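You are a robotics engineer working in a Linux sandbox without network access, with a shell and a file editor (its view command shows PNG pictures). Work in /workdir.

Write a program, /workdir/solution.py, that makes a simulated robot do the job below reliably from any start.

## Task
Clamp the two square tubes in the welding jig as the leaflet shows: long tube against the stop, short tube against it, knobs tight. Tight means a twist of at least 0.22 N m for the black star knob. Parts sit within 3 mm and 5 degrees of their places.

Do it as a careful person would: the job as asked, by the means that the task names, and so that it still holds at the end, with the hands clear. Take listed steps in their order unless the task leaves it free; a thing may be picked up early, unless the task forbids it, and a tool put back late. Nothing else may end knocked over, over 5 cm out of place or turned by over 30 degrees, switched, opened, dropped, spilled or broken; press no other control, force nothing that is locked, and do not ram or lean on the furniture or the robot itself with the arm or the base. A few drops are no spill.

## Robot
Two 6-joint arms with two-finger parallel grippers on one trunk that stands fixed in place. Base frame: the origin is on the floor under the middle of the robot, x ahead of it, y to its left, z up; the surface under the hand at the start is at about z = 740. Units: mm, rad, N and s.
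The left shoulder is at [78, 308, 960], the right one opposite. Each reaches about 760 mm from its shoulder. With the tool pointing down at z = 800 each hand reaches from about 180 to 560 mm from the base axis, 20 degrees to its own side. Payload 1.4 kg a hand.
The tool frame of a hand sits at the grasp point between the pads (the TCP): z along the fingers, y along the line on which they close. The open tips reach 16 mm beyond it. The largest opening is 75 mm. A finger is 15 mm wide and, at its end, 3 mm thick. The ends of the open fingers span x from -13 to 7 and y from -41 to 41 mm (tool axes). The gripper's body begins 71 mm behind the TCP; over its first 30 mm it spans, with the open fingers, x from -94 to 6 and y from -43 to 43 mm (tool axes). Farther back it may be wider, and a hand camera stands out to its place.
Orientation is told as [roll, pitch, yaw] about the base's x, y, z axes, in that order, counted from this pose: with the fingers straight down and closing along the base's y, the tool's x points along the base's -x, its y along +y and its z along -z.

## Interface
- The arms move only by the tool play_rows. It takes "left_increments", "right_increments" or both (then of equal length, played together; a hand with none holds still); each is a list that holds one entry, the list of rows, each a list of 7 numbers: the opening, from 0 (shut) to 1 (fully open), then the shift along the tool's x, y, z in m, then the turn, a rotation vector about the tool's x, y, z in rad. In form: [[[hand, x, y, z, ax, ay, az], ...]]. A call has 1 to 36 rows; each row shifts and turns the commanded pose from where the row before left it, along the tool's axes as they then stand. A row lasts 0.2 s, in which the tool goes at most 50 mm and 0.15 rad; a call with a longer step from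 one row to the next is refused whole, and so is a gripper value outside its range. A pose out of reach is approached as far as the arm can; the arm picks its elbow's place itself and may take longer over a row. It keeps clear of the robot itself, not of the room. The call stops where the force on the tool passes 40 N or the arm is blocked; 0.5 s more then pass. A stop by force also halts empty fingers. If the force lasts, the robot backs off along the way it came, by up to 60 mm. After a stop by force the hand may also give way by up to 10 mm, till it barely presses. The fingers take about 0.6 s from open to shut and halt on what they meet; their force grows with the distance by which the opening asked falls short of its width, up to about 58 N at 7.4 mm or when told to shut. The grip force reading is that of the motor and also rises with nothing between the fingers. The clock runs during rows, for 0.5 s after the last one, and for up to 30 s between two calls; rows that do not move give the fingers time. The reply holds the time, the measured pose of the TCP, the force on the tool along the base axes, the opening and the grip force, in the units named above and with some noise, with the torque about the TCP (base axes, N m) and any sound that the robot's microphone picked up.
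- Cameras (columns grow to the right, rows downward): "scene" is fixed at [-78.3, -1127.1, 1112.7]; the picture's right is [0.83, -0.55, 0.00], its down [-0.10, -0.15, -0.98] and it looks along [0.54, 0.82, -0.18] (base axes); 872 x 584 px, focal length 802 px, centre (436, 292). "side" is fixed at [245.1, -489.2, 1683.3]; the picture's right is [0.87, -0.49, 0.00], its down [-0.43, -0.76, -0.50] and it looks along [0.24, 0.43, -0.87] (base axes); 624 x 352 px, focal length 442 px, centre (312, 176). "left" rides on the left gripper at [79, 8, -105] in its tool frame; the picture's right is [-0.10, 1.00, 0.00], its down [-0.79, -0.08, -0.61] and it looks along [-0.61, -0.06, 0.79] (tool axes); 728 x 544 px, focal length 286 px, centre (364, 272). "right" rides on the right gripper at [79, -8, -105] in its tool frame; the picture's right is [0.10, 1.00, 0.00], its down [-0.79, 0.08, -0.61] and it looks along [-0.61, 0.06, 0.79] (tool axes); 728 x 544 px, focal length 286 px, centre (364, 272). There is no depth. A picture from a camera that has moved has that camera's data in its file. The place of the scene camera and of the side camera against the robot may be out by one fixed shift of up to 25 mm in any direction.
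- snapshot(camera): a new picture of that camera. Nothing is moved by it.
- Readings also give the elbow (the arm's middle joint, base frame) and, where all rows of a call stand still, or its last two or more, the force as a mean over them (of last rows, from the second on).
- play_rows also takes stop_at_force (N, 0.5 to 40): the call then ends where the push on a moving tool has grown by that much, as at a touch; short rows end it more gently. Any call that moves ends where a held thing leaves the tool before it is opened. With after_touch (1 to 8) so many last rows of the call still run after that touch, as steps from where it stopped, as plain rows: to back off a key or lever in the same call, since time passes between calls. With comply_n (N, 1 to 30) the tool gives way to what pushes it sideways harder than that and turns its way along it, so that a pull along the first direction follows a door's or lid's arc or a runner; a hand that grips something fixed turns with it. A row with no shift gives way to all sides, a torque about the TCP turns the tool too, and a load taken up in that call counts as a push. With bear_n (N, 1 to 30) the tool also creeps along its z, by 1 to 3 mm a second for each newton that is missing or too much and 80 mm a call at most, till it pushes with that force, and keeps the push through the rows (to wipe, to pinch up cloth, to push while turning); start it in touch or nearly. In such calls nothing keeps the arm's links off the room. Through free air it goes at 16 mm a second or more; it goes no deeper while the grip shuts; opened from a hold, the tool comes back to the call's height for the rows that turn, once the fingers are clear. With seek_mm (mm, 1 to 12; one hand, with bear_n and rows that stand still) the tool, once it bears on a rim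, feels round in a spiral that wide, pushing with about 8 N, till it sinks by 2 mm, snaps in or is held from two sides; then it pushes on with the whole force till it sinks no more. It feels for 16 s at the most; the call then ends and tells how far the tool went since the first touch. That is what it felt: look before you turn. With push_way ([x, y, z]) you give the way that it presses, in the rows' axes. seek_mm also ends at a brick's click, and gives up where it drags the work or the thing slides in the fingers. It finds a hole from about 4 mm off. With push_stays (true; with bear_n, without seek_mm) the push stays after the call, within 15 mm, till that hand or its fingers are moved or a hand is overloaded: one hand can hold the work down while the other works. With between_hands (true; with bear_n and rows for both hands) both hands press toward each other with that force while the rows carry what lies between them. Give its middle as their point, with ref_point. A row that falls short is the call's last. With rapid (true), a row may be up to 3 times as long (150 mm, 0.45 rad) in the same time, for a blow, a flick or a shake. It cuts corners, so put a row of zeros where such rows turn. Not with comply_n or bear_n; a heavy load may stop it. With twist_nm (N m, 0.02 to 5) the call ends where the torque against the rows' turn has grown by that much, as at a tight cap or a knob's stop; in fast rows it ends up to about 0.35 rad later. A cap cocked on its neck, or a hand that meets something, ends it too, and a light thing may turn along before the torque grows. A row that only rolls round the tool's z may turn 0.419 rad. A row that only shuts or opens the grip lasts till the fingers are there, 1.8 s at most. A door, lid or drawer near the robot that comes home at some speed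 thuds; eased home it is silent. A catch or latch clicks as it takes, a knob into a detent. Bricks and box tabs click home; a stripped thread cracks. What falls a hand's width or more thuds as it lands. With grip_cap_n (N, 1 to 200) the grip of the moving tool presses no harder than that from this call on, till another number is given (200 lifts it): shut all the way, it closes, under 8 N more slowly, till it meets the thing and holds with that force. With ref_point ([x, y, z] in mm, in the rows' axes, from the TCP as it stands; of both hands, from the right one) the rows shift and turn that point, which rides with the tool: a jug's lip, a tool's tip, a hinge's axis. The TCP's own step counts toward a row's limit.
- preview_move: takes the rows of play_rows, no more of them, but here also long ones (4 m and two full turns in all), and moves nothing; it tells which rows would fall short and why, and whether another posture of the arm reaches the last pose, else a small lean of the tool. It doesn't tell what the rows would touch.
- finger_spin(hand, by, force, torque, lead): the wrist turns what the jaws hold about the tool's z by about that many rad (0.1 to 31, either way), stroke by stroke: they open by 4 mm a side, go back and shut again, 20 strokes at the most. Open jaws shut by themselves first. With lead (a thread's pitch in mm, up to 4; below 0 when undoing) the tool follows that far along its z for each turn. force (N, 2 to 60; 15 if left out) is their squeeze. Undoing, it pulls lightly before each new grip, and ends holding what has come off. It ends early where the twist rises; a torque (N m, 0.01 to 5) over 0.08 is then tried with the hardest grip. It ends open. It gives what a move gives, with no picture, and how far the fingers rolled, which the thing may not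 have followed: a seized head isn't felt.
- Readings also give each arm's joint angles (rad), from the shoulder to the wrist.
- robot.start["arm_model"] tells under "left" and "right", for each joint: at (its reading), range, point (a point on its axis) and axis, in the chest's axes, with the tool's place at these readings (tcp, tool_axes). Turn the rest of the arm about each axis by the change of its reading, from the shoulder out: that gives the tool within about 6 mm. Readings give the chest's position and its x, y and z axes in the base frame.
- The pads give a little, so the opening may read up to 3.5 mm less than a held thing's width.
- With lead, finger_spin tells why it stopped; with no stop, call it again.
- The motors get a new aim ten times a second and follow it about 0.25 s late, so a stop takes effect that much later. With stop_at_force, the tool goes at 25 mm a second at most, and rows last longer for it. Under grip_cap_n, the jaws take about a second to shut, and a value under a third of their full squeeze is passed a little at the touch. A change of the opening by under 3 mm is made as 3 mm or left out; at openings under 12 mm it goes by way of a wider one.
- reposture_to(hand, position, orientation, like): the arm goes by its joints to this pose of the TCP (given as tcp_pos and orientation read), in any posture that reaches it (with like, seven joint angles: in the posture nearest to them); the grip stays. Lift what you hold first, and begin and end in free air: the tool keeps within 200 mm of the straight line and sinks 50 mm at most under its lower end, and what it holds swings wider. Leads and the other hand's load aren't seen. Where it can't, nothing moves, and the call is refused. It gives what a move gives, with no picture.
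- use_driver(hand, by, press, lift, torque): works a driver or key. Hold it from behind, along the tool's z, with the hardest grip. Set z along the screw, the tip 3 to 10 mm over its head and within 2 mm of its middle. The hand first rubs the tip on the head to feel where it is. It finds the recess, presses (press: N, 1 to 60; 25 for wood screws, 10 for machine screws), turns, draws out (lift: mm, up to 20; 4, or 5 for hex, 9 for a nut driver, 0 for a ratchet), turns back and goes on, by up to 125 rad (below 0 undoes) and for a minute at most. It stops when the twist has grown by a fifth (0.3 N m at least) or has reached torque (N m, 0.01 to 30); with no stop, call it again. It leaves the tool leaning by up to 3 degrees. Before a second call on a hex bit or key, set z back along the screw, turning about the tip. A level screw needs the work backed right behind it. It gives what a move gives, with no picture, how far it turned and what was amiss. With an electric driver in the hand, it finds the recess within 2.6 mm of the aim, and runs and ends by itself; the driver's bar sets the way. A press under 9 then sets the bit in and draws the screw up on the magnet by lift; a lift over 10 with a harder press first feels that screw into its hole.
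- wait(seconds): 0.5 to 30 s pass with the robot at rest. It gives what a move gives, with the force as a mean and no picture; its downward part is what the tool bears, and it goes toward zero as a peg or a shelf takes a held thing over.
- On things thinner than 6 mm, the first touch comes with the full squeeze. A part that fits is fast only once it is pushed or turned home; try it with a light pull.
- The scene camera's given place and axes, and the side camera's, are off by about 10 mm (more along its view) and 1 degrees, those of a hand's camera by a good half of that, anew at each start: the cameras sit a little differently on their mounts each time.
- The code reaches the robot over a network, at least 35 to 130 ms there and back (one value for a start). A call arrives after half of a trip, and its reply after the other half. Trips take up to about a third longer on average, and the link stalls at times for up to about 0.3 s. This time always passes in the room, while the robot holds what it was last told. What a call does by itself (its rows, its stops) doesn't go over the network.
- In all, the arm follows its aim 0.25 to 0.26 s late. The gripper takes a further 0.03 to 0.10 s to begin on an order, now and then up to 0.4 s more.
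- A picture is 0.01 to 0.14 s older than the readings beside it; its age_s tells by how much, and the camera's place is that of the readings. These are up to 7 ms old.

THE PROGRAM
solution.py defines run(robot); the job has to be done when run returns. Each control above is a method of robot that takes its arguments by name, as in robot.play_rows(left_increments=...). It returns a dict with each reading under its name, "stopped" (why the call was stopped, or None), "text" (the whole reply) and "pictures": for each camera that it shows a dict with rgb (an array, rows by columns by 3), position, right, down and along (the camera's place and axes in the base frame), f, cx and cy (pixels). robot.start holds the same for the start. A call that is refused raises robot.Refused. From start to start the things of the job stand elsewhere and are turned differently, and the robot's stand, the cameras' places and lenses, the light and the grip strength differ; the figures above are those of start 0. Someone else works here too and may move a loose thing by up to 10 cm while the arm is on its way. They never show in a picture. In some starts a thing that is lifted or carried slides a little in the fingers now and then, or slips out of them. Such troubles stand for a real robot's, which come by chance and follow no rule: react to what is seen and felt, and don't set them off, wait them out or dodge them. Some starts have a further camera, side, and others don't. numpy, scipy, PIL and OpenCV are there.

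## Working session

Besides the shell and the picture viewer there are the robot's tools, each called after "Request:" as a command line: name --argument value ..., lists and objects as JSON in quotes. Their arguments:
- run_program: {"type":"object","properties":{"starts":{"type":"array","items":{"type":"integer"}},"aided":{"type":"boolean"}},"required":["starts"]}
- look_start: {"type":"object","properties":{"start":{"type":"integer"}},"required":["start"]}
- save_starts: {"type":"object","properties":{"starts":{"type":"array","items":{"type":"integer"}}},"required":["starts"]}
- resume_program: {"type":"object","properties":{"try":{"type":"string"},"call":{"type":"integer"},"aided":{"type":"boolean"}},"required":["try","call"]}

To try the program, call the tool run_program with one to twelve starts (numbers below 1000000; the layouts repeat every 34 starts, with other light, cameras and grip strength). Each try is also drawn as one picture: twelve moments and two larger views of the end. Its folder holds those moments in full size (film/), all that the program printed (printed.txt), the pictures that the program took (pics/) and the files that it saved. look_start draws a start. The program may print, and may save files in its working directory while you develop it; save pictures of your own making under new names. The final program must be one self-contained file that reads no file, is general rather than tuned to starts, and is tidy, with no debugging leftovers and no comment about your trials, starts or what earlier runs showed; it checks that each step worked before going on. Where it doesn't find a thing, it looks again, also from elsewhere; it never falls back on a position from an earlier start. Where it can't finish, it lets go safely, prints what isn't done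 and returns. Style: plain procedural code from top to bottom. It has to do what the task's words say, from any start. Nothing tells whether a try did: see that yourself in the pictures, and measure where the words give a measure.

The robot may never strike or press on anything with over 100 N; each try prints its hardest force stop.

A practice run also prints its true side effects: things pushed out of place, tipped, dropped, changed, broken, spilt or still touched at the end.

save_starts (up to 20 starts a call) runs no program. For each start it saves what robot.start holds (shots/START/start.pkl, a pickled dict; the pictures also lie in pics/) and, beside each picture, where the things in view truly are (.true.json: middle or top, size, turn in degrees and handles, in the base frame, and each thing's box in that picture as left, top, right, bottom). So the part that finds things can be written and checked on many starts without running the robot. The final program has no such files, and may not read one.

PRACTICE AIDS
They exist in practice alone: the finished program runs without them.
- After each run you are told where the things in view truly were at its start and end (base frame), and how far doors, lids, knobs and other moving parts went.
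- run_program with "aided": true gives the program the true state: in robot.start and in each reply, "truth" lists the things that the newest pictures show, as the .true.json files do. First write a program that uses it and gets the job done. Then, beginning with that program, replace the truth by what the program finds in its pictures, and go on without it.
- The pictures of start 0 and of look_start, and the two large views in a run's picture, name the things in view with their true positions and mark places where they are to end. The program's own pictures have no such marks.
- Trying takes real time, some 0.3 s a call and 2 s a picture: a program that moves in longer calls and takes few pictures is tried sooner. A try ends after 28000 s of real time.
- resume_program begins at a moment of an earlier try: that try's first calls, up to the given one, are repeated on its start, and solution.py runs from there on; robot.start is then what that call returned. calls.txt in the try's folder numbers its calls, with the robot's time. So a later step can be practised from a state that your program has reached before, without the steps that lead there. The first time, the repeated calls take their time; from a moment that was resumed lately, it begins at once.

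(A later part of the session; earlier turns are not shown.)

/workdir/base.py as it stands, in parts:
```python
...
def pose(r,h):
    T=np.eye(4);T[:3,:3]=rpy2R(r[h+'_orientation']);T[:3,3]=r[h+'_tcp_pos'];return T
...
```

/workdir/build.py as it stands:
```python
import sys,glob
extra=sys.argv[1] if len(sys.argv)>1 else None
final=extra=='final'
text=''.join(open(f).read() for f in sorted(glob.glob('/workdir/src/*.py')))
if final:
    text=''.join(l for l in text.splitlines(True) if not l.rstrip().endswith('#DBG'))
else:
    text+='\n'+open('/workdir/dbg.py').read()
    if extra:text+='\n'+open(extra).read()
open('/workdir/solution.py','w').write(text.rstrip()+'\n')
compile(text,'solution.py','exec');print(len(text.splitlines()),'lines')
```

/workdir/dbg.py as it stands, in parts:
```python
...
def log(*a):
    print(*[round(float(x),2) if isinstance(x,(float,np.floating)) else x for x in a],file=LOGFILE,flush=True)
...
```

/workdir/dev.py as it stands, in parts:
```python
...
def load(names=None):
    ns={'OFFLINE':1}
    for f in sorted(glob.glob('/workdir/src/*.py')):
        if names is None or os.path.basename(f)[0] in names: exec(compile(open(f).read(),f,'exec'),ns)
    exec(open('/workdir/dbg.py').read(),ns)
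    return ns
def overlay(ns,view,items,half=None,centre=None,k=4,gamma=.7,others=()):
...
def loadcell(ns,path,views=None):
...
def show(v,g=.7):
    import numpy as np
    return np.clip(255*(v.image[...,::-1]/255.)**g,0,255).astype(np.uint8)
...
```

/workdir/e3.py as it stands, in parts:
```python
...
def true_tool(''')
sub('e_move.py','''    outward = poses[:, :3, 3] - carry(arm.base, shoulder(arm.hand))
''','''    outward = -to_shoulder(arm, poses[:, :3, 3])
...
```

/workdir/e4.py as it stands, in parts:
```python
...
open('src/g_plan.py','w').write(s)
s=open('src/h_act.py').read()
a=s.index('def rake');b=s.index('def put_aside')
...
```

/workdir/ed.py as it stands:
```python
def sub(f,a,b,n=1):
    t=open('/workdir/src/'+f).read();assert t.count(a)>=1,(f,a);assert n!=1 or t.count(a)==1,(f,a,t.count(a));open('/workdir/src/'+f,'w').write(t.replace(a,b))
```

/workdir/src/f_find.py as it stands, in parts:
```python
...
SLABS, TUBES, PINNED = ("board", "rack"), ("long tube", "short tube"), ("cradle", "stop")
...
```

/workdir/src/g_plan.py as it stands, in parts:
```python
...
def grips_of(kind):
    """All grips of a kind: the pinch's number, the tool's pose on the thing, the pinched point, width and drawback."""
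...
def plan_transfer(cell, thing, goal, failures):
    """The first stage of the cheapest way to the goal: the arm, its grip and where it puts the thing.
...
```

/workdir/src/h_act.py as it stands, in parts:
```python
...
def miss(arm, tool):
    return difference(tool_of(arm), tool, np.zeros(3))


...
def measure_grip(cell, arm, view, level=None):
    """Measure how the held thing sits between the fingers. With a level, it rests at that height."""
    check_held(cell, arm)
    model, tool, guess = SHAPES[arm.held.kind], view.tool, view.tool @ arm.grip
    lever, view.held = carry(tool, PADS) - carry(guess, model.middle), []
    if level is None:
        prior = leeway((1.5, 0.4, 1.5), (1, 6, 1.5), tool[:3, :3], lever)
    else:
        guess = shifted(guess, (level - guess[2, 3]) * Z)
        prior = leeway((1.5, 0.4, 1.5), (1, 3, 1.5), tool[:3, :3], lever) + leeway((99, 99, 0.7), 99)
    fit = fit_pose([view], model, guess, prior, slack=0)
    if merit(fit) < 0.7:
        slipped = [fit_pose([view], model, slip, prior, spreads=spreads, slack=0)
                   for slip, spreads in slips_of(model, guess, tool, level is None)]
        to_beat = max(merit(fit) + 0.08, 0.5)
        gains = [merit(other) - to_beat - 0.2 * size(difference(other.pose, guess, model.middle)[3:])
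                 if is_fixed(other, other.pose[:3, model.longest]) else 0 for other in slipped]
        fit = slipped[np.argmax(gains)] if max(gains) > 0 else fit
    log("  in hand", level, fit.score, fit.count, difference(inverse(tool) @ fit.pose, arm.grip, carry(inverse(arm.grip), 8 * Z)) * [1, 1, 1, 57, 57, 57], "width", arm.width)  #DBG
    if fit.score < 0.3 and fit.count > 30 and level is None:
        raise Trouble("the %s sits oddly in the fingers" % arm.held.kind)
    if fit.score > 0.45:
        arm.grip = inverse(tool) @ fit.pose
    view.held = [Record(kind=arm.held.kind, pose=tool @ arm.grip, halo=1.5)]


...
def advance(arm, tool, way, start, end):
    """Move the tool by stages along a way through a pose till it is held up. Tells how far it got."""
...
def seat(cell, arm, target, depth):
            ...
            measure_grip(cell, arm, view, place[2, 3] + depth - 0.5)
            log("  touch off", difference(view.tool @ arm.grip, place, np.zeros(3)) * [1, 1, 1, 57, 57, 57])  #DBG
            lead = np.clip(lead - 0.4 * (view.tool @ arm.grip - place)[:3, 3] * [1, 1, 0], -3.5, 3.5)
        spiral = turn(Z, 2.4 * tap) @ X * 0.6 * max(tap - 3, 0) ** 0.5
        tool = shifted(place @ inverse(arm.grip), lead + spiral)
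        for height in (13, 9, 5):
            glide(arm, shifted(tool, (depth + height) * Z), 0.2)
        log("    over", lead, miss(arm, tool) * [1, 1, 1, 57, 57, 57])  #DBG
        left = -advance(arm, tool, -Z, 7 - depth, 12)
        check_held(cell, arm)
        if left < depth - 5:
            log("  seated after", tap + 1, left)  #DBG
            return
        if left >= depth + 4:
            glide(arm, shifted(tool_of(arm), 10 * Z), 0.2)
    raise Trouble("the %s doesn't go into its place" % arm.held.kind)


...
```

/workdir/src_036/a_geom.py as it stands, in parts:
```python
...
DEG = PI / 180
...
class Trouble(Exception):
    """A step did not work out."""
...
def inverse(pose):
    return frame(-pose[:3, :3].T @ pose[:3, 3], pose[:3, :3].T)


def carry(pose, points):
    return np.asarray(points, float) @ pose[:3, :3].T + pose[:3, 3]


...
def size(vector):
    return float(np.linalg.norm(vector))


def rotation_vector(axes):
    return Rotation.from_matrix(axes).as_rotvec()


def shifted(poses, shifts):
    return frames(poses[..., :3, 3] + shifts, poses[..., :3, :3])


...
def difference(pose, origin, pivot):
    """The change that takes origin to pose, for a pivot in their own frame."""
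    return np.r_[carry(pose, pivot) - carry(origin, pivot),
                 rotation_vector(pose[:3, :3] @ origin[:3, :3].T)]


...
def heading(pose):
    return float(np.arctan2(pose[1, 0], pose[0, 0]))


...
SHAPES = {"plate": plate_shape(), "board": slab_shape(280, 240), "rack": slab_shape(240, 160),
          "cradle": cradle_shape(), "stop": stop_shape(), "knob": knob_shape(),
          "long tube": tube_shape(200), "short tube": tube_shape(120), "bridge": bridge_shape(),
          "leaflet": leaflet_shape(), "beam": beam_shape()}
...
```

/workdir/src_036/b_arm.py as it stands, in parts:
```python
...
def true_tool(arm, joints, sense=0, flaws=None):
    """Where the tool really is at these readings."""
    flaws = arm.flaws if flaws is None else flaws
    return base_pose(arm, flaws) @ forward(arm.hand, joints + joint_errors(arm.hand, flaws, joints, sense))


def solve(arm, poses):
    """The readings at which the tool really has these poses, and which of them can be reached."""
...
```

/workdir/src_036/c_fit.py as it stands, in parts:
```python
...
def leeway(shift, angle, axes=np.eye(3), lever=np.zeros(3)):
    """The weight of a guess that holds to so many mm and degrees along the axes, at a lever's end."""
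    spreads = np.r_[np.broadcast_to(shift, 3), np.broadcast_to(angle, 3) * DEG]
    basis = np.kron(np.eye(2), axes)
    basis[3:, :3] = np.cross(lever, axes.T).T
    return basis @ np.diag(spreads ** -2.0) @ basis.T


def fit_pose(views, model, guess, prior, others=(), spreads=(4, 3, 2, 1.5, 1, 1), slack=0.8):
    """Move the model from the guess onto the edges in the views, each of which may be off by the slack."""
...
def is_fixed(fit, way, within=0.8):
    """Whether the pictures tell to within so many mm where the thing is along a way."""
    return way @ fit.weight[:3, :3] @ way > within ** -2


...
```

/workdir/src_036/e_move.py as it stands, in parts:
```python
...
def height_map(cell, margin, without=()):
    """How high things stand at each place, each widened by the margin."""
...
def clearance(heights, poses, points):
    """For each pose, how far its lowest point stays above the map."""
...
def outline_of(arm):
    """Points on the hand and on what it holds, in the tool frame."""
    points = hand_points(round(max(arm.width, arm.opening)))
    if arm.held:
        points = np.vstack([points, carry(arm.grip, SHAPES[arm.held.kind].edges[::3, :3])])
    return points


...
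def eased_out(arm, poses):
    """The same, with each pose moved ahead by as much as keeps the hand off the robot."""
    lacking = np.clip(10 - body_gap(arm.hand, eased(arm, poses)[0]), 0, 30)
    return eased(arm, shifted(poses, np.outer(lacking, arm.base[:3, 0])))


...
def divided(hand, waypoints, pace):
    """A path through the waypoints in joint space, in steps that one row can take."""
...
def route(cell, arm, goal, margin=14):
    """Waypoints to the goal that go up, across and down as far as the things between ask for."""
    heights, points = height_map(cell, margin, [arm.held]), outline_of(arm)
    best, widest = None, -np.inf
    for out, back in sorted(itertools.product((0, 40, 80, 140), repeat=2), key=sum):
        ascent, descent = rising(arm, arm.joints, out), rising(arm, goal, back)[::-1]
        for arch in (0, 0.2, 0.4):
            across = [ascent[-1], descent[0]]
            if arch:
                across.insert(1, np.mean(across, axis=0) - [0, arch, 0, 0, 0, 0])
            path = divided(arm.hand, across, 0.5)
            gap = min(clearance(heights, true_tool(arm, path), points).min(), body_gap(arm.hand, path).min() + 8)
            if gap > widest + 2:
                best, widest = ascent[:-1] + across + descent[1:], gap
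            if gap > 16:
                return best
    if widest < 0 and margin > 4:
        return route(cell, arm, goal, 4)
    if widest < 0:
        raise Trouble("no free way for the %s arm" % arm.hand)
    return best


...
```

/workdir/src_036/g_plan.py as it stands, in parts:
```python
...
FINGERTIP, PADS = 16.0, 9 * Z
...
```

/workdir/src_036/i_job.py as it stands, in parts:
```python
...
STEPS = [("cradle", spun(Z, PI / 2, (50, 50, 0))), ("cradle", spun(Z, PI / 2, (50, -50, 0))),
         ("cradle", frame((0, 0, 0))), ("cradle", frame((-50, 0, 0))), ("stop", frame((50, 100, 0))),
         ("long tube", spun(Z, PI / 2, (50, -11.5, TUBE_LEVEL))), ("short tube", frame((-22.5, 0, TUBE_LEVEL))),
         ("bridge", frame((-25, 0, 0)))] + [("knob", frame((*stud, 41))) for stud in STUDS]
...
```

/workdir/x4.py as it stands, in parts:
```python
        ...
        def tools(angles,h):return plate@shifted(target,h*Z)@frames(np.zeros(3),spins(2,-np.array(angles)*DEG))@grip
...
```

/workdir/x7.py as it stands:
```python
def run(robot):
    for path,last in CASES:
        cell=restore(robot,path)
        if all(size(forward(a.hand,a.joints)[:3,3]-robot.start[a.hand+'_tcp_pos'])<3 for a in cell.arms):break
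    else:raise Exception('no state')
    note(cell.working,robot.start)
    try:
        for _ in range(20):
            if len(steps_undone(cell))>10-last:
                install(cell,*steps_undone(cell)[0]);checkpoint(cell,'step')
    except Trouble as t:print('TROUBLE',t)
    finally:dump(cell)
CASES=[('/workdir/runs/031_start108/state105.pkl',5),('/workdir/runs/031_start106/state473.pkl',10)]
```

View /workdir/o.png

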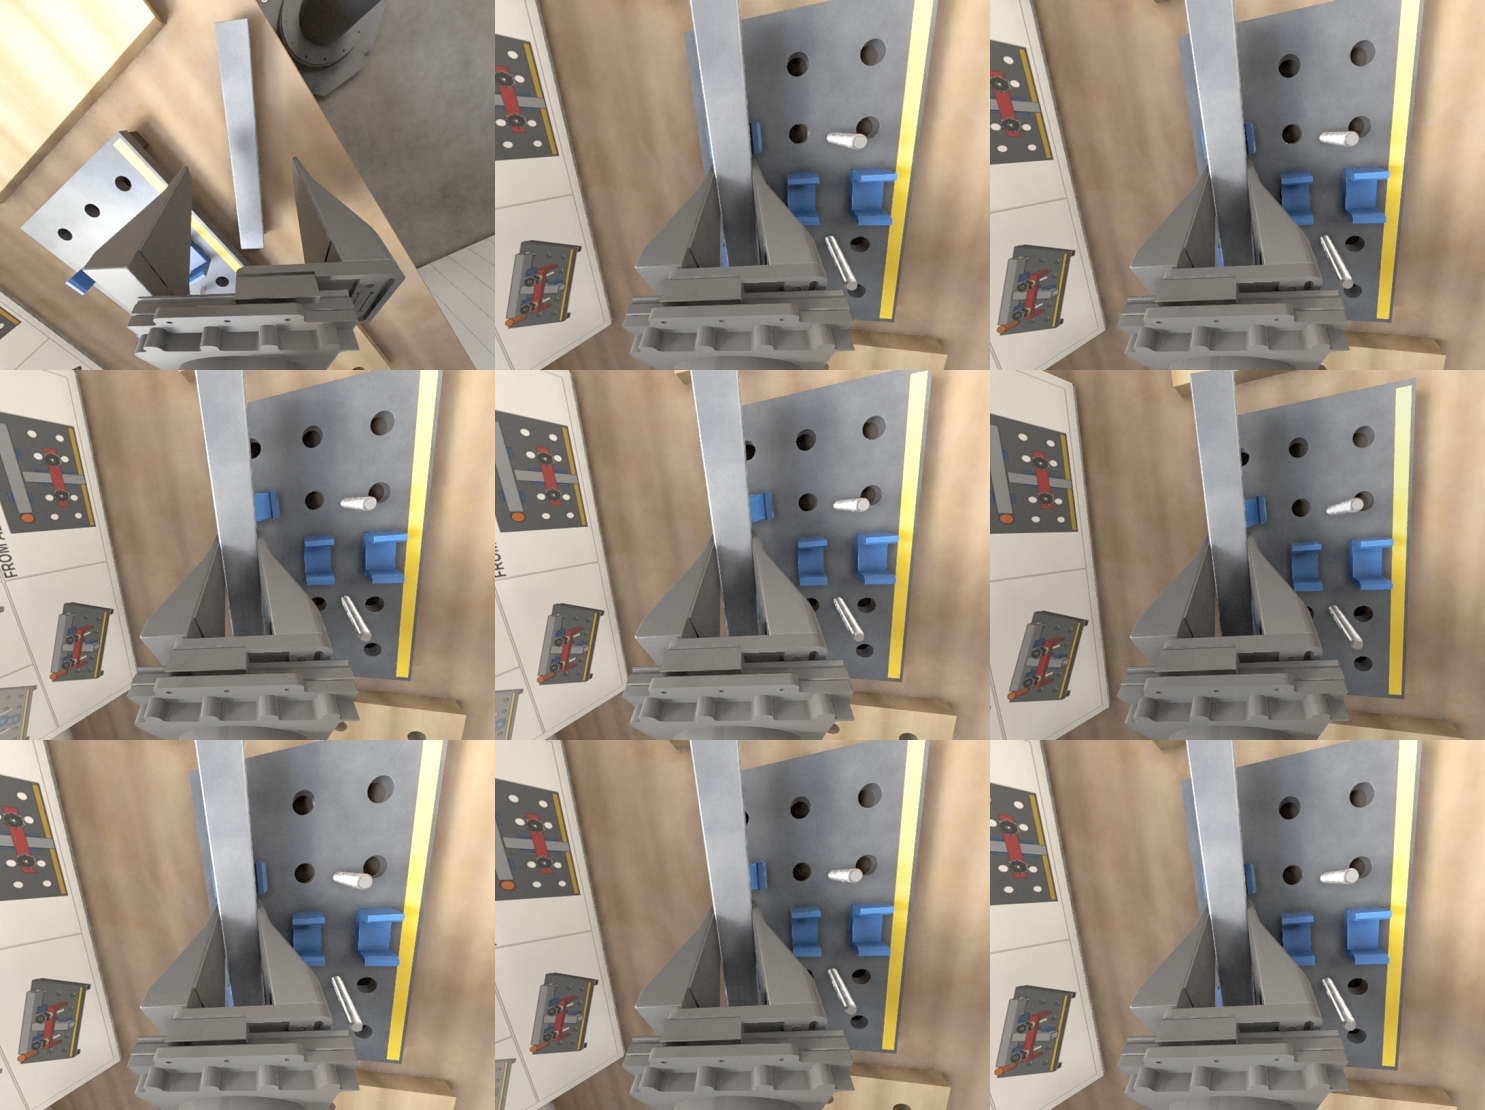

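```bash
cd /workdir && cat > t56.py <<'E'
from dev import *
ns=load();globals().update(ns)
c=loadcell(ns,'runs/036_start117/cell.pkl')
M=SHAPES['long tube'];ims=[];G=grips_of('long tube')
print(c.arms[0].flaws[21:24],c.arms[0].flaws[24:]/DEG,c.views[124].focal,c.views[124].centre)
tool=c.views[124].tool
k=min(np.nonzero((G.numbers==0)&(G.drawbacks<G.drawbacks[G.numbers==0].min()+5)&(G.pinches[:,2]==11))[0],key=lambda k:abs(np.arcsin(G.tools[k][2,0])-18*DEG)+(G.tools[k][2,2]>0)*9)
grip=inverse(G.tools[k]);print(grip)
for i in (124,125,130,159,160):
    v=c.views[i];v.held=[];tool=v.tool;g=tool@grip
    lever=carry(tool,PADS)-carry(g,M.middle)
    for name,pr in (('usual',((1.5,.4,1.5),(1,6,1.5))),('free',((9,2,9),(3,20,3))),('nopitch',((9,2,9),(3,.01,3)))):
        f=fit_pose([v],M,g,leeway(*pr,tool[:3,:3],lever),slack=0)
        print(i,name,round(f.score,2),f.count,difference(inverse(tool)@f.pose,grip,carry(inverse(grip),8*Z))*[1,1,1,57,57,57])
    if i==124:
        im=overlay(ns,v,[(M,g)],k=3)[:1200,750:1350];ims.append(im);ims.append(overlay(ns,v,[],k=3)[:1200,750:1350])
cv2.imwrite('o.png',np.hstack(ims))
E
python3 t56.py
```

```text
[-2.46  5.72  2.65] [ 0.65 -0.26 -0.18] 285.9 [363.5 271.5]
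[[-0.95  0.    0.31 -1.  ]
 [ 0.    1.    0.    0.  ]
 [-0.31  0.   -0.95 11.  ]
 [ 0.    0.    0.    1.  ]]
124 usual 0.88 96 [-0.31 -0.11  0.88  0.83 -4.98 -0.71]
124 free 0.91 98 [-1.17 -0.49  2.82  0.99 -3.38 -0.37]
124 nopitch 0.87 95 [-2.04 -0.83  6.41  0.89  0.   -0.15]
125 usual 0.89 98 [-0.04  0.1   0.39  0.7  -5.69 -1.13]
125 free 0.89 98 [ 0.4   0.19  0.03  0.97 -6.08 -1.13]
125 nopitch 0.82 95 [-0.98 -0.19  2.94  0.74  0.   -0.17]
130 usual 0.84 98 [-0.19 -0.01  0.67  0.93 -6.69 -1.11]
130 free 0.85 98 [-0.41 -0.1   1.17  1.16 -6.32 -0.98]
130 nopitch 0.8 96 [-1.27 -0.42  3.77  0.71  0.   -0.01]
159 usual 0.88 96 [-0.09 -0.11  0.36  0.65 -4.38 -0.84]
159 free 0.89 96 [-0.65 -0.44  1.8   0.93 -3.2  -0.51]
159 nopitch 0.84 94 [-1.72 -0.77  4.93  1.07  0.   -0.21]
160 usual 0.88 97 [-0.04 -0.05  0.3   0.76 -5.42 -1.02]
160 free 0.89 97 [ 0.1  -0.08  0.43  0.98 -5.4  -0.93]
160 nopitch 0.81 97 [-3.63 -0.84  5.46 -1.07 -0.   -0.74]
```

View /workdir/o.png

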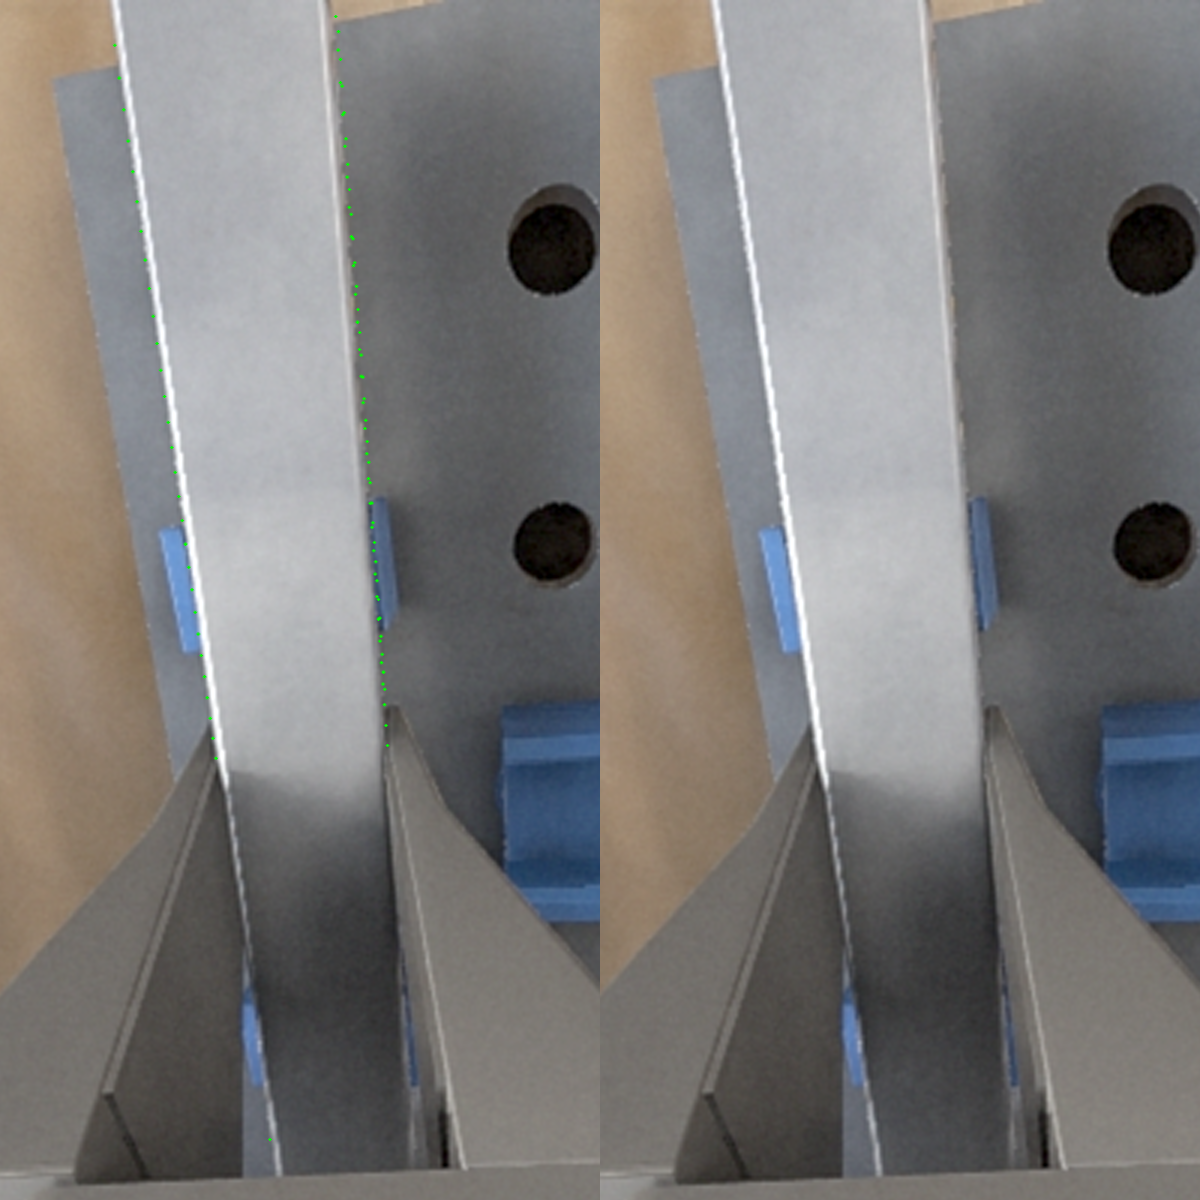

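```bash
cd /workdir && python3 - <<'E'
from ed import sub
sub('h_act.py','''    """Measure how the held thing sits between the fingers. With a level, it rests at that height."""
''','''    """Measure how the held thing sits between the fingers. With a level, it rests at that height.

    With no end in sight, a tube's rounded edges can feign a slight tilt, which is therefore not believed.
    """
''')
sub('h_act.py','''        fit = slipped[np.argmax(gains)] if max(gains) > 0 else fit
''','''        fit = slipped[np.argmax(gains)] if max(gains) > 0 else fit
    if arm.held.kind in TUBES and not is_fixed(fit, fit.pose[:3, 0]) and size((fit.pose - guess)[:3, 0]) < 8 * DEG:
        untilted = leeway((0.1, 99, 0.1), (99, 0.1, 99), tool[:3, :3], lever)
        fit = fit_pose([view], model, guess, prior + untilted, slack=0)
''')
E
cat runs/036_start118/printed.txt; grep -n "" runs/036_start118/log.txt | sed -n '/^[0-9]*:bridge/,$p' | grep -v "plate " | head -70 | cut -c1-150
```

```text
Trying again: the short tube slipped out of the fingers
Trying again: the bridge sits oddly in the fingers
Trying again: the bridge is no longer where it was
212:bridge right 1.52 direct 22.0 no 1 tilt [-24.09  -0.06] [ -30.21 -311.89   -8.14] 0.11
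213:  refit bridge 0.93 170 [ 0.6  -0.18 -0.88  0.35  0.26 -0.04]
214:  at grip [ 1.26  1.35  0.02  0.07 -0.37 -0.1 ] [ 0.2 -0.3  0.3] slant 0.0
215:  closed [ 0.75  0.97 -0.54  0.07 -0.17 -0.  ] 21.5 [ 0.7 -0.4  1. ] 52.9
216:  in hand None 0.78 120 [-0.6  -0.33 -0.73  0.19  2.26  0.96] width 21.3
218:  seen at inf [ -1.48 -36.03  24.09  -7.93   1.82  -2.61]
219:    over [0. 0. 0.] [ -1.35 -27.38  26.81  -5.37   1.29  -2.17]
220:    stage -15.0 [ -1.16 -26.25  26.23  -4.9    1.7   -2.16] [ -2.8 -13.    8.7]
221:  in hand None 0.81 114 [-0.12 -0.14  0.01 -0.01  2.91  0.38] width 21.3
223:  seen at 26.23 [ -0.84 -31.19  23.94  -8.06   1.89  -2.35]
224:    over [0. 0. 0.] [  0.92 -22.31  27.46  -3.89   1.4   -2.35]
225:    stage -15.0 [  0.92 -21.63  26.54  -3.89   1.49  -2.31] [ -1.7 -18.3   9.4]
226:  in hand None 0.89 113 [-0.16  0.35  1.79 -0.59  6.19 -0.34] width 21.3
228:  seen at 26.54 [ -1.44 -30.89  21.65 -10.21   2.    -1.71]
229:    over [0. 0. 0.] [  0.55 -20.05  25.76  -4.1    1.54  -2.6 ]
230:    stage -15.0 [  0.85 -18.99  24.71  -3.48   2.35  -2.88] [ -3.4 -25.2  13.8]
231:  in hand None 0.89 87 [-0.41 -0.22 -0.37 -0.14  5.7  -0.42] width 21.5
233:  seen at 24.71 [ -1.38 -28.92  22.03  -9.5    2.51  -2.38]
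234:  in hand 21.1 0.89 82 [ 0.04  0.06  0.19 -0.17  0.21 -0.05] width 21.5
235:  touch off [ -1.59 -29.01  21.78  -9.71   2.61  -2.24]
236:    over [0.64 3.5  0.  ] [  0.29 -16.73  26.03  -2.34   3.37  -2.72]
237:  stopped: stopped in row 8 (right hand): the force on the tool passed its limit at 40 N (the readings are from after the stop); the commanded pos
238:    stage -15.0 [ -2.82 -21.58  25.2   -4.6    3.87  -2.95] [-0.3  0.5 -0.8]
239:  in hand None 0.52 83 [ 1.15 -0.06  0.6   0.08 -0.17 -0.96] width 21.5
241:  seen at 25.2 [ -4.01 -23.06  21.74  -3.97   3.14  -1.81]
242:  in hand 20.83 0.52 83 [ 0.04  0.03  0.11  0.04  0.08 -0.06] width 21.5
243:  touch off [ -4.   -23.09  21.59  -4.05   3.07  -1.79]
244:    over [2.24 3.5  0.  ] [ -1.41 -16.38  22.98  -2.74   1.9   -1.44]
245:    stage -15.0 [ -1.22 -15.72  22.23  -2.89   1.97  -1.48] [ -4.4 -16.4   9.9]
246:  in hand None 0.53 81 [0.78 0.02 0.02 0.2  1.33 0.16] width 21.5
248:  seen at 22.23 [ -1.3  -16.88  18.02  -4.2    1.95  -1.84]
249:  in hand 22.22 0.84 55 [  4.68   0.15 -10.45   0.01   9.44   0.55] width 21.5
250:  touch off [ -2.17 -34.81  20.   -13.63   2.49  -2.09]
251:    over [3.11 3.5  0.  ] [ -1.45 -15.11  22.48  -2.09   3.83  -1.9 ]
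252:    stage -15.0 [  0.13 -10.    20.13  -0.91   3.54  -1.01] [ -6.9 -27.7  14. ]
253:    stage -10.5 [ 0.61 -6.79 19.12 -0.22  3.57 -0.42] [ -8.5 -27.8  15. ]
254:  in hand None 0.25 50 [ 0.1  -0.13 -0.04 -0.51  0.74 -1.37] width 21.5
255:SETBACK the bridge sits oddly in the fingers
256:  in hand None 0.27 55 [ 0.05  0.    0.2   0.19  0.14 -0.49] width 21.5
257:    stage -3.0 [ 2.03 19.69 21.21  4.24 -2.65  2.05] [-0.8 -0.9 -0.4]
258:== checkpoint 444 stage t 520.2 720.4 views 145 MB 405 cpu 113.76
260:  in place 0.0 0 [0. 0. 0. 0. 0. 0.] 0.0
263:  in place 0.77 307 [ 0.2   0.58 -0.82  0.23  1.13 -0.28] 9.86
265:  in place 0.94 70 [-4.6  -0.11 -0.6  -0.02 -1.55 -0.98] 0.12
268:  in place 0.87 297 [-0.24  0.13 -0.69 -0.22 -0.19  0.7 ] 6.25
269:bridge left 1.94 direct 22.0 no 0 tilt [0. 0.] [-150.29   78.62  -26.  ] 0.0
270:  refit bridge 0.13 215 [-13.62   2.72   0.    -0.1   -0.12   0.93]
271:  refit bridge 0.13 650 [-11.56  12.7    0.01  -0.36  -1.89  -1.23]
272:SETBACK the bridge is no longer where it was
273:== checkpoint 463 stage t 746.8 737.3 views 155 MB 405 cpu 116.72
274:   cand bridge False [-195.    226.12] score 0.35 463 tint 0.8 [-186.22  208.97   -3.36] 159.83
275:   cand bridge False [-190.    133.62] score 0.91 845 tint 1.65 [-190.53  132.51   -5.7 ] 0.18
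277:  in place 0.85 99 [ 0.04 -0.69 -0.09  0.08  2.24  0.05] 1.9
279:  in place 0.72 123 [-0.06  0.43 -0.19 -0.73  0.95  0.92] 7.42
280:bridge left 2.78 direct 22.0 no 1 tilt [8.18 0.01] [-190.53  132.58  -25.77] 0.18
281:  refit bridge 0.96 149 [ 0.64 -1.02 -0.19  0.1  -0.09 -0.22]
282:  at grip [-0.05 -0.44  0.43  0.03  0.09 -0.23] [-0.6  0.6  0.4] slant 0.0
283:  closed [ 0.05 -0.22  0.41  0.03  0.2  -0.16] 21.7 [ 0.3 -0.4  0.4] 52.7
284:  in hand None 0.96 100 [-0.39  0.16  0.51  0.   -0.11 -0.42] width 21.7
286:  seen at inf [-0.55  0.21 30.06 -0.23  0.67  0.82]
287:    over [0. 0. 0.] [-0.94  0.39 27.15  0.04  0.29  0.14]
288:    stage -15.0 [-0.47 -0.17 16.04 -0.34 -0.14  0.09] [ 0.2  0.  -2.4]
289:    stage -10.5 [-0.22  0.48 10.65 -0.22 -0.14  0.08] [ 0.  -0.1 -3.2]
290:    stage -6.0 [ 0.58  0.8   5.76 -0.23 -0.14  0.2 ] [-0.5 -0.7 -1.9]
291:    stage -1.5 [-0.21  0.52  0.84 -0.23 -0.03  0.21] [ 0.3  0.6 -4. ]
292:    stage 3.0 [ 0.58  0.02 -0.41 -0.35 -0.25  0.17] [ 0.7 -1.5 -0.3]
293:    stage 7.5 [ 0.88  0.21 -0.78 -0.35 -0.36  0.16] [-0.6 -0.3  2.3]
294:  seated after 1 -0.78
296:  in place 0.97 196 [ 1.61  0.72  0.13  0.04 -2.   -0.1 ] 9.85
297:== checkpoint 495 step t 793.0 737.3 views 164 MB 405 cpu 120.94
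```

```bash
cd /workdir && grep -n "checkpoint" runs/036_start118/log.txt | sed -n '8,12p' | cut -c1-100; sed -n '/^41[0-9]/p;/^42[0-2]/p' runs/036_start118/calls.txt | cut -c1-200; head -3 runs/036_start118/calls.txt | cut -c1-200
```

```text
185:== checkpoint 356 stage t 520.2 575.4 views 126 MB 405 cpu 101.61
211:== checkpoint 393 step t 520.2 631.9 views 136 MB 405 cpu 106.4
258:== checkpoint 444 stage t 520.2 720.4 views 145 MB 405 cpu 113.76
273:== checkpoint 463 stage t 746.8 737.3 views 155 MB 405 cpu 116.72
297:== checkpoint 495 step t 793.0 737.3 views 164 MB 405 cpu 120.94
410 662.6 s play_rows
411 664.9 s play_rows
412 666.6 s play_rows
413 666.7 s snapshot
414 670.2 s play_rows
415 671.8 s play_rows
416 673.3 s play_rows
417 675.9 s play_rows
418 675.9 s snapshot
419 678.5 s play_rows
420 680.0 s play_rows
421 681.6 s play_rows
422 683.6 s play_rows
1 2.2 s play_rows
2 3.6 s play_rows
3 8.8 s play_rows
```

```bash
cd /workdir && cat > t57.py <<'E'
from dev import *
ns=load();globals().update(ns)
c=loadcell(ns,'runs/036_start118/state393.pkl',True)
d=pickle.load(open('runs/036_start118/state393.pkl','rb'))
for t in c.things:print(t.kind,t.placed,t.pose[:3,3],round(heading(t.pose)/DEG))
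for a,s in zip(c.arms,d['arms']):a.joints=s['joints'];print(a.hand,true_tool(a,a.joints)[:3,3])
b=[t for t in c.things if t.kind=='bridge'][0]
p=plan_transfer(c,b,STEPS[7][1],[]);arm=p.arm;print(arm.hand,p.cost,p.tool,p.target@inverse(p.grip))
arm.held=b;arm.grip=p.grip;arm.width=21.5;arm.opening=0
arm.joints=solve(arm,shifted(p.tool,24*Z)[None])[0][0]
goal=eased_out(arm,shifted(p.target@inverse(p.grip),34*Z)[None])[0][0]
W=route(c,arm,goal);path=divided(arm.hand,W,.7);T=true_tool(arm,path)
for t,g in zip(T,clearance(height_map(c,14,[b]),T,outline_of(arm))):
    q=t@arm.grip;print(q[:3,3],(rotation_vector(q[:3,:3]@p.target[:3,:3].T)/DEG).round(),round(g))
cv2.imwrite('o.png',np.hstack([show(c.views[i]) for i in (137,138)]))
E
python3 t57.py
```

```text
plate True [0. 0. 0.] 0
leaflet True [0. 0. 0.] 0
board False [ -26.77 -304.1   -26.27] 178
rack False [-19.49 259.8  -26.47] 0
bridge False [ -30.21 -311.89   -8.14] 4
cradle True [ 50. -50.   0.] 90
cradle True [50. 50.  0.] 90
cradle True [0. 0. 0.] 0
cradle True [-50.   0.   0.] 0
stop True [ 50. 100.   0.] 0
long tube True [ 50.  -11.5  20.5] 90
knob False [-143.26 -425.69  -17.29] -13
knob False [-208.16 -260.86  -25.91] 17
short tube True [-22.5   0.   20.5] 0
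left [-191.83  367.22  224.37]
right [-116.22   -5.56   63.84]
right 1.8194899541708311 [[   0.06   -1.     -0.02  -28.38]
 [  -0.91   -0.06    0.41 -342.53]
 [  -0.41   -0.     -0.91   41.19]
 [   0.      0.      0.      1.  ]] [[ -0.    -1.     0.   -25.  ]
 [ -0.91   0.     0.41 -30.61]
 [ -0.41   0.    -0.91  49.38]
 [  0.     0.     0.     1.  ]]
[ -30.21 -311.9    15.86] [ 0. -0.  4.] 23
[ -14.   -293.51   30.59] [-0. -2.  3.] 38
[   0.11 -273.52   46.36] [ 0. -3.  3.] 53
[  11.99 -252.14   63.12] [ 0. -5.  3.] 69
[  21.48 -229.6    80.76] [ 1. -6.  3.] 86
[  28.49 -206.15   99.23] [ 2. -8.  2.] 99
[  32.95 -182.04  118.42] [ 3. -9.  2.] 87
[  34.79 -157.53  138.27] [  4. -10.   2.] 108
[  31.16 -130.36  130.33] [ 3. -8.  2.] 101
[  25.02 -103.17  121.2 ] [ 3. -6.  1.] 91
[ 16.34 -76.24 110.93] [ 2. -5.  1.] 80
[  5.09 -49.87  99.6 ] [ 2. -3.  1.] 68
[ -8.71 -24.36  87.26] [ 1. -1.  0.] 33
[-25.  -0.  74.] [-0.  0. -0.] 19
[-25.  -0.  54.] [-0.  0. -0.] -1
[-25.  -0.  34.] [-0.  0. -0.] -21
```

View /workdir/o.png

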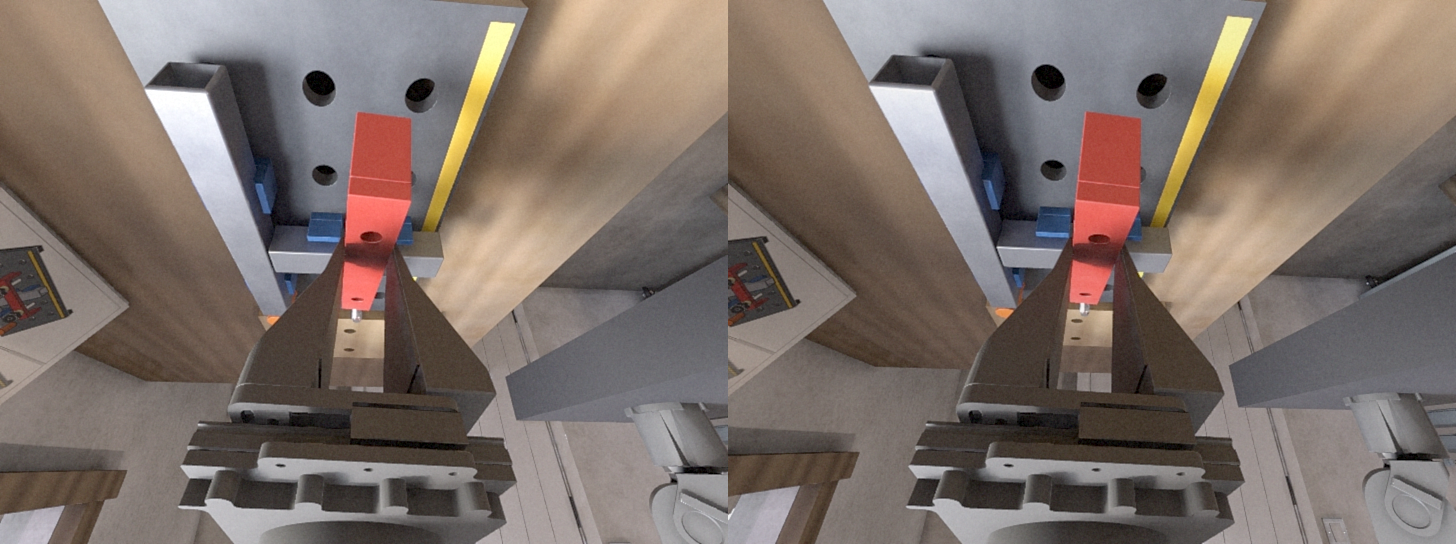

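```bash
cd /workdir && python3 - <<'E'
import glob,re,numpy as np
v=[]
for f in glob.glob('runs/0[23][168]_*/log.txt'):
    for l in open(f):
        if l.startswith('    over'):
            m=re.findall(r'\[([^\]]*)\]',l)[-1].split();v.append((np.hypot(float(m[0]),float(m[1])),f))
v.sort(reverse=True);print(len(v),[(round(a,1),f[5:17]) for a,f in v[:16]])
from ed import sub
sub('e_move.py','''    """Waypoints to the goal that go up, across and down as far as the things between ask for."""
''','''    """Waypoints to the goal that go up and across as far as the things between ask for, pause, and go down."""
''')
sub('e_move.py','''ascent[:-1] + across + descent[1:], gap''','''ascent + across + descent[:1] * 2 * (back > 0) + descent[1:], gap''')
sub('h_act.py','''        left = -advance(arm, tool, -Z, 7 - depth, 12)
''','''        if size(miss(arm, tool)[:2]) > 14:
            raise Trouble("the %s is caught beside its place" % arm.held.kind)
        left = -advance(arm, tool, -Z, 7 - depth, 12)
''')
E
python3 lint.py; awk 'length>120 && !/#DBG/' src/*.py; python3 build.py; du -sh runs; df -h /workdir | tail -1
```

```text
178 [(np.float64(27.4), '036_start118'), (np.float64(22.3), '036_start118'), (np.float64(20.1), '036_start118'), (np.float64(16.7), '036_start118'), (np.float64(16.4), '036_start118'), (np.float64(15.2), '036_start118'), (np.float64(3.7), '036_start117'), (np.float64(2.8), '036_start111'), (np.float64(2.5), '036_start115'), (np.float64(2.5), '036_start119'), (np.float64(2.5), '036_start117'), (np.float64(2.5), '036_start117'), (np.float64(2.5), '036_start114'), (np.float64(2.4), '036_start116'), (np.float64(2.4), '036_start117'), (np.float64(2.4), '036_start114')]
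unused top ['run']
attrs never read {'gauge'}
2175 lines
8.9G	runs
/dev/vda        252G   11G   71G  14% /
```

```bash
cd /workdir && sed -i 's/if size(miss(arm, tool)\[:2\]) > 14:/if size(miss(arm, tool)[:2]) > 10:/' src/h_act.py && grep -n "gauge" src/*.py | cut -c1-140; sed -i "s#^CASES=.*#CASES=[('/workdir/runs/036_start110/state224.pkl',5)]#" x7.py && python3 build.py x7.py
```

```text
src/d_calib.py:1:# ---------------------------------------------------------------- the plate as each arm's gauge
src/d_calib.py:50:                                gauge=np.sqrt(np.maximum(values, 0))[:, None] * vectors.T))
src/d_calib.py:55:    joints, senses, cameras, gauges = (np.array([getattr(sighting, name) for sighting in arm.sightings])
src/d_calib.py:56:                                       for name in ("joints", "sense", "camera", "gauge"))
src/d_calib.py:63:        errors = np.einsum("nij,nj->ni", gauges, changes)
src/e_move.py:255:def gauge_arm(cell, arm):
src/e_move.py:271:        log("gauge", arm.hand, fit.score, fit.count, fit.pose[:3, 3])  #DBG
src/i_job.py:23:        views += gauge_arm(cell, arm)
2189 lines
```

Request:
resume_program --try "036_start110" --call 224

```text
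start 110: the program ran to its end; ended at 709 s after 185 calls; force stops 0; side effects: none; picture: runs/037_start110/film.png
truly, at the start (base frame, mm): fixture plate middle [390.0, 30.0, 781.0], turned -90.0 degrees; blue tube cradle middle [477.0, 431.0, 760.0], turned -11.0 degrees; blue tube cradle middle [207.0, 343.0, 760.0], turned 47.0 degrees; blue tube cradle middle [370.0, 330.0, 762.0], turned -90.0 degrees; blue tube cradle middle [370.0, 250.0, 762.0], turned -90.0 degrees; orange end stop middle [604.0, 296.0, 765.0], turned 174.0 degrees; long square tube middle [477.0, -259.0, 770.0], turned -65.0 degrees; short square tube middle [399.0, -252.0, 770.0], turned -84.0 degrees; red clamp bridge middle [334.0, -259.0, 778.0], turned -84.0 degrees; black star knob middle [233.0, -210.0, 772.0], turned -25.0 degrees; black star knob middle [300.0, -379.0, 772.0], turned -93.0 degrees; locator rack middle [370.0, 290.0, 749.0], turned -90.0 degrees; tube board middle [354.0, -257.0, 749.0], turned -84.0 degrees
truly, at the end (base frame, mm): fixture plate middle [390.0, 30.0, 781.0], turned -90.0 degrees; blue tube cradle middle [440.0, 80.0, 770.0], turned -90.0 degrees; blue tube cradle middle [390.0, 30.0, 770.0], turned -180.0 degrees; blue tube cradle middle [440.0, -19.0, 770.0], turned 90.0 degrees; blue tube cradle middle [340.0, 30.0, 770.0], turned 0.0 degrees; orange end stop middle [440.0, 130.0, 775.0], turned 116.0 degrees; long square tube middle [477.0, -259.0, 770.0], turned -65.0 degrees; short square tube middle [399.0, -252.0, 770.0], turned -84.0 degrees; red clamp bridge middle [334.0, -259.0, 778.0], turned -84.0 degrees; black star knob middle [233.0, -210.0, 772.0], turned -25.0 degrees; black star knob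 middle [300.0, -379.0, 772.0], turned -93.0 degrees; locator rack middle [369.0, 290.0, 749.0], turned -90.0 degrees; leaflet middle [754.0, 66.0, 873.0], turned -92.0 degrees; tube board middle [354.0, -257.0, 749.0], turned -84.0 degrees
```

```bash
cd /workdir && python3 build.py && rm -rf runs/00* runs/01* runs/02[0-5]*
```

```text
2175 lines
```

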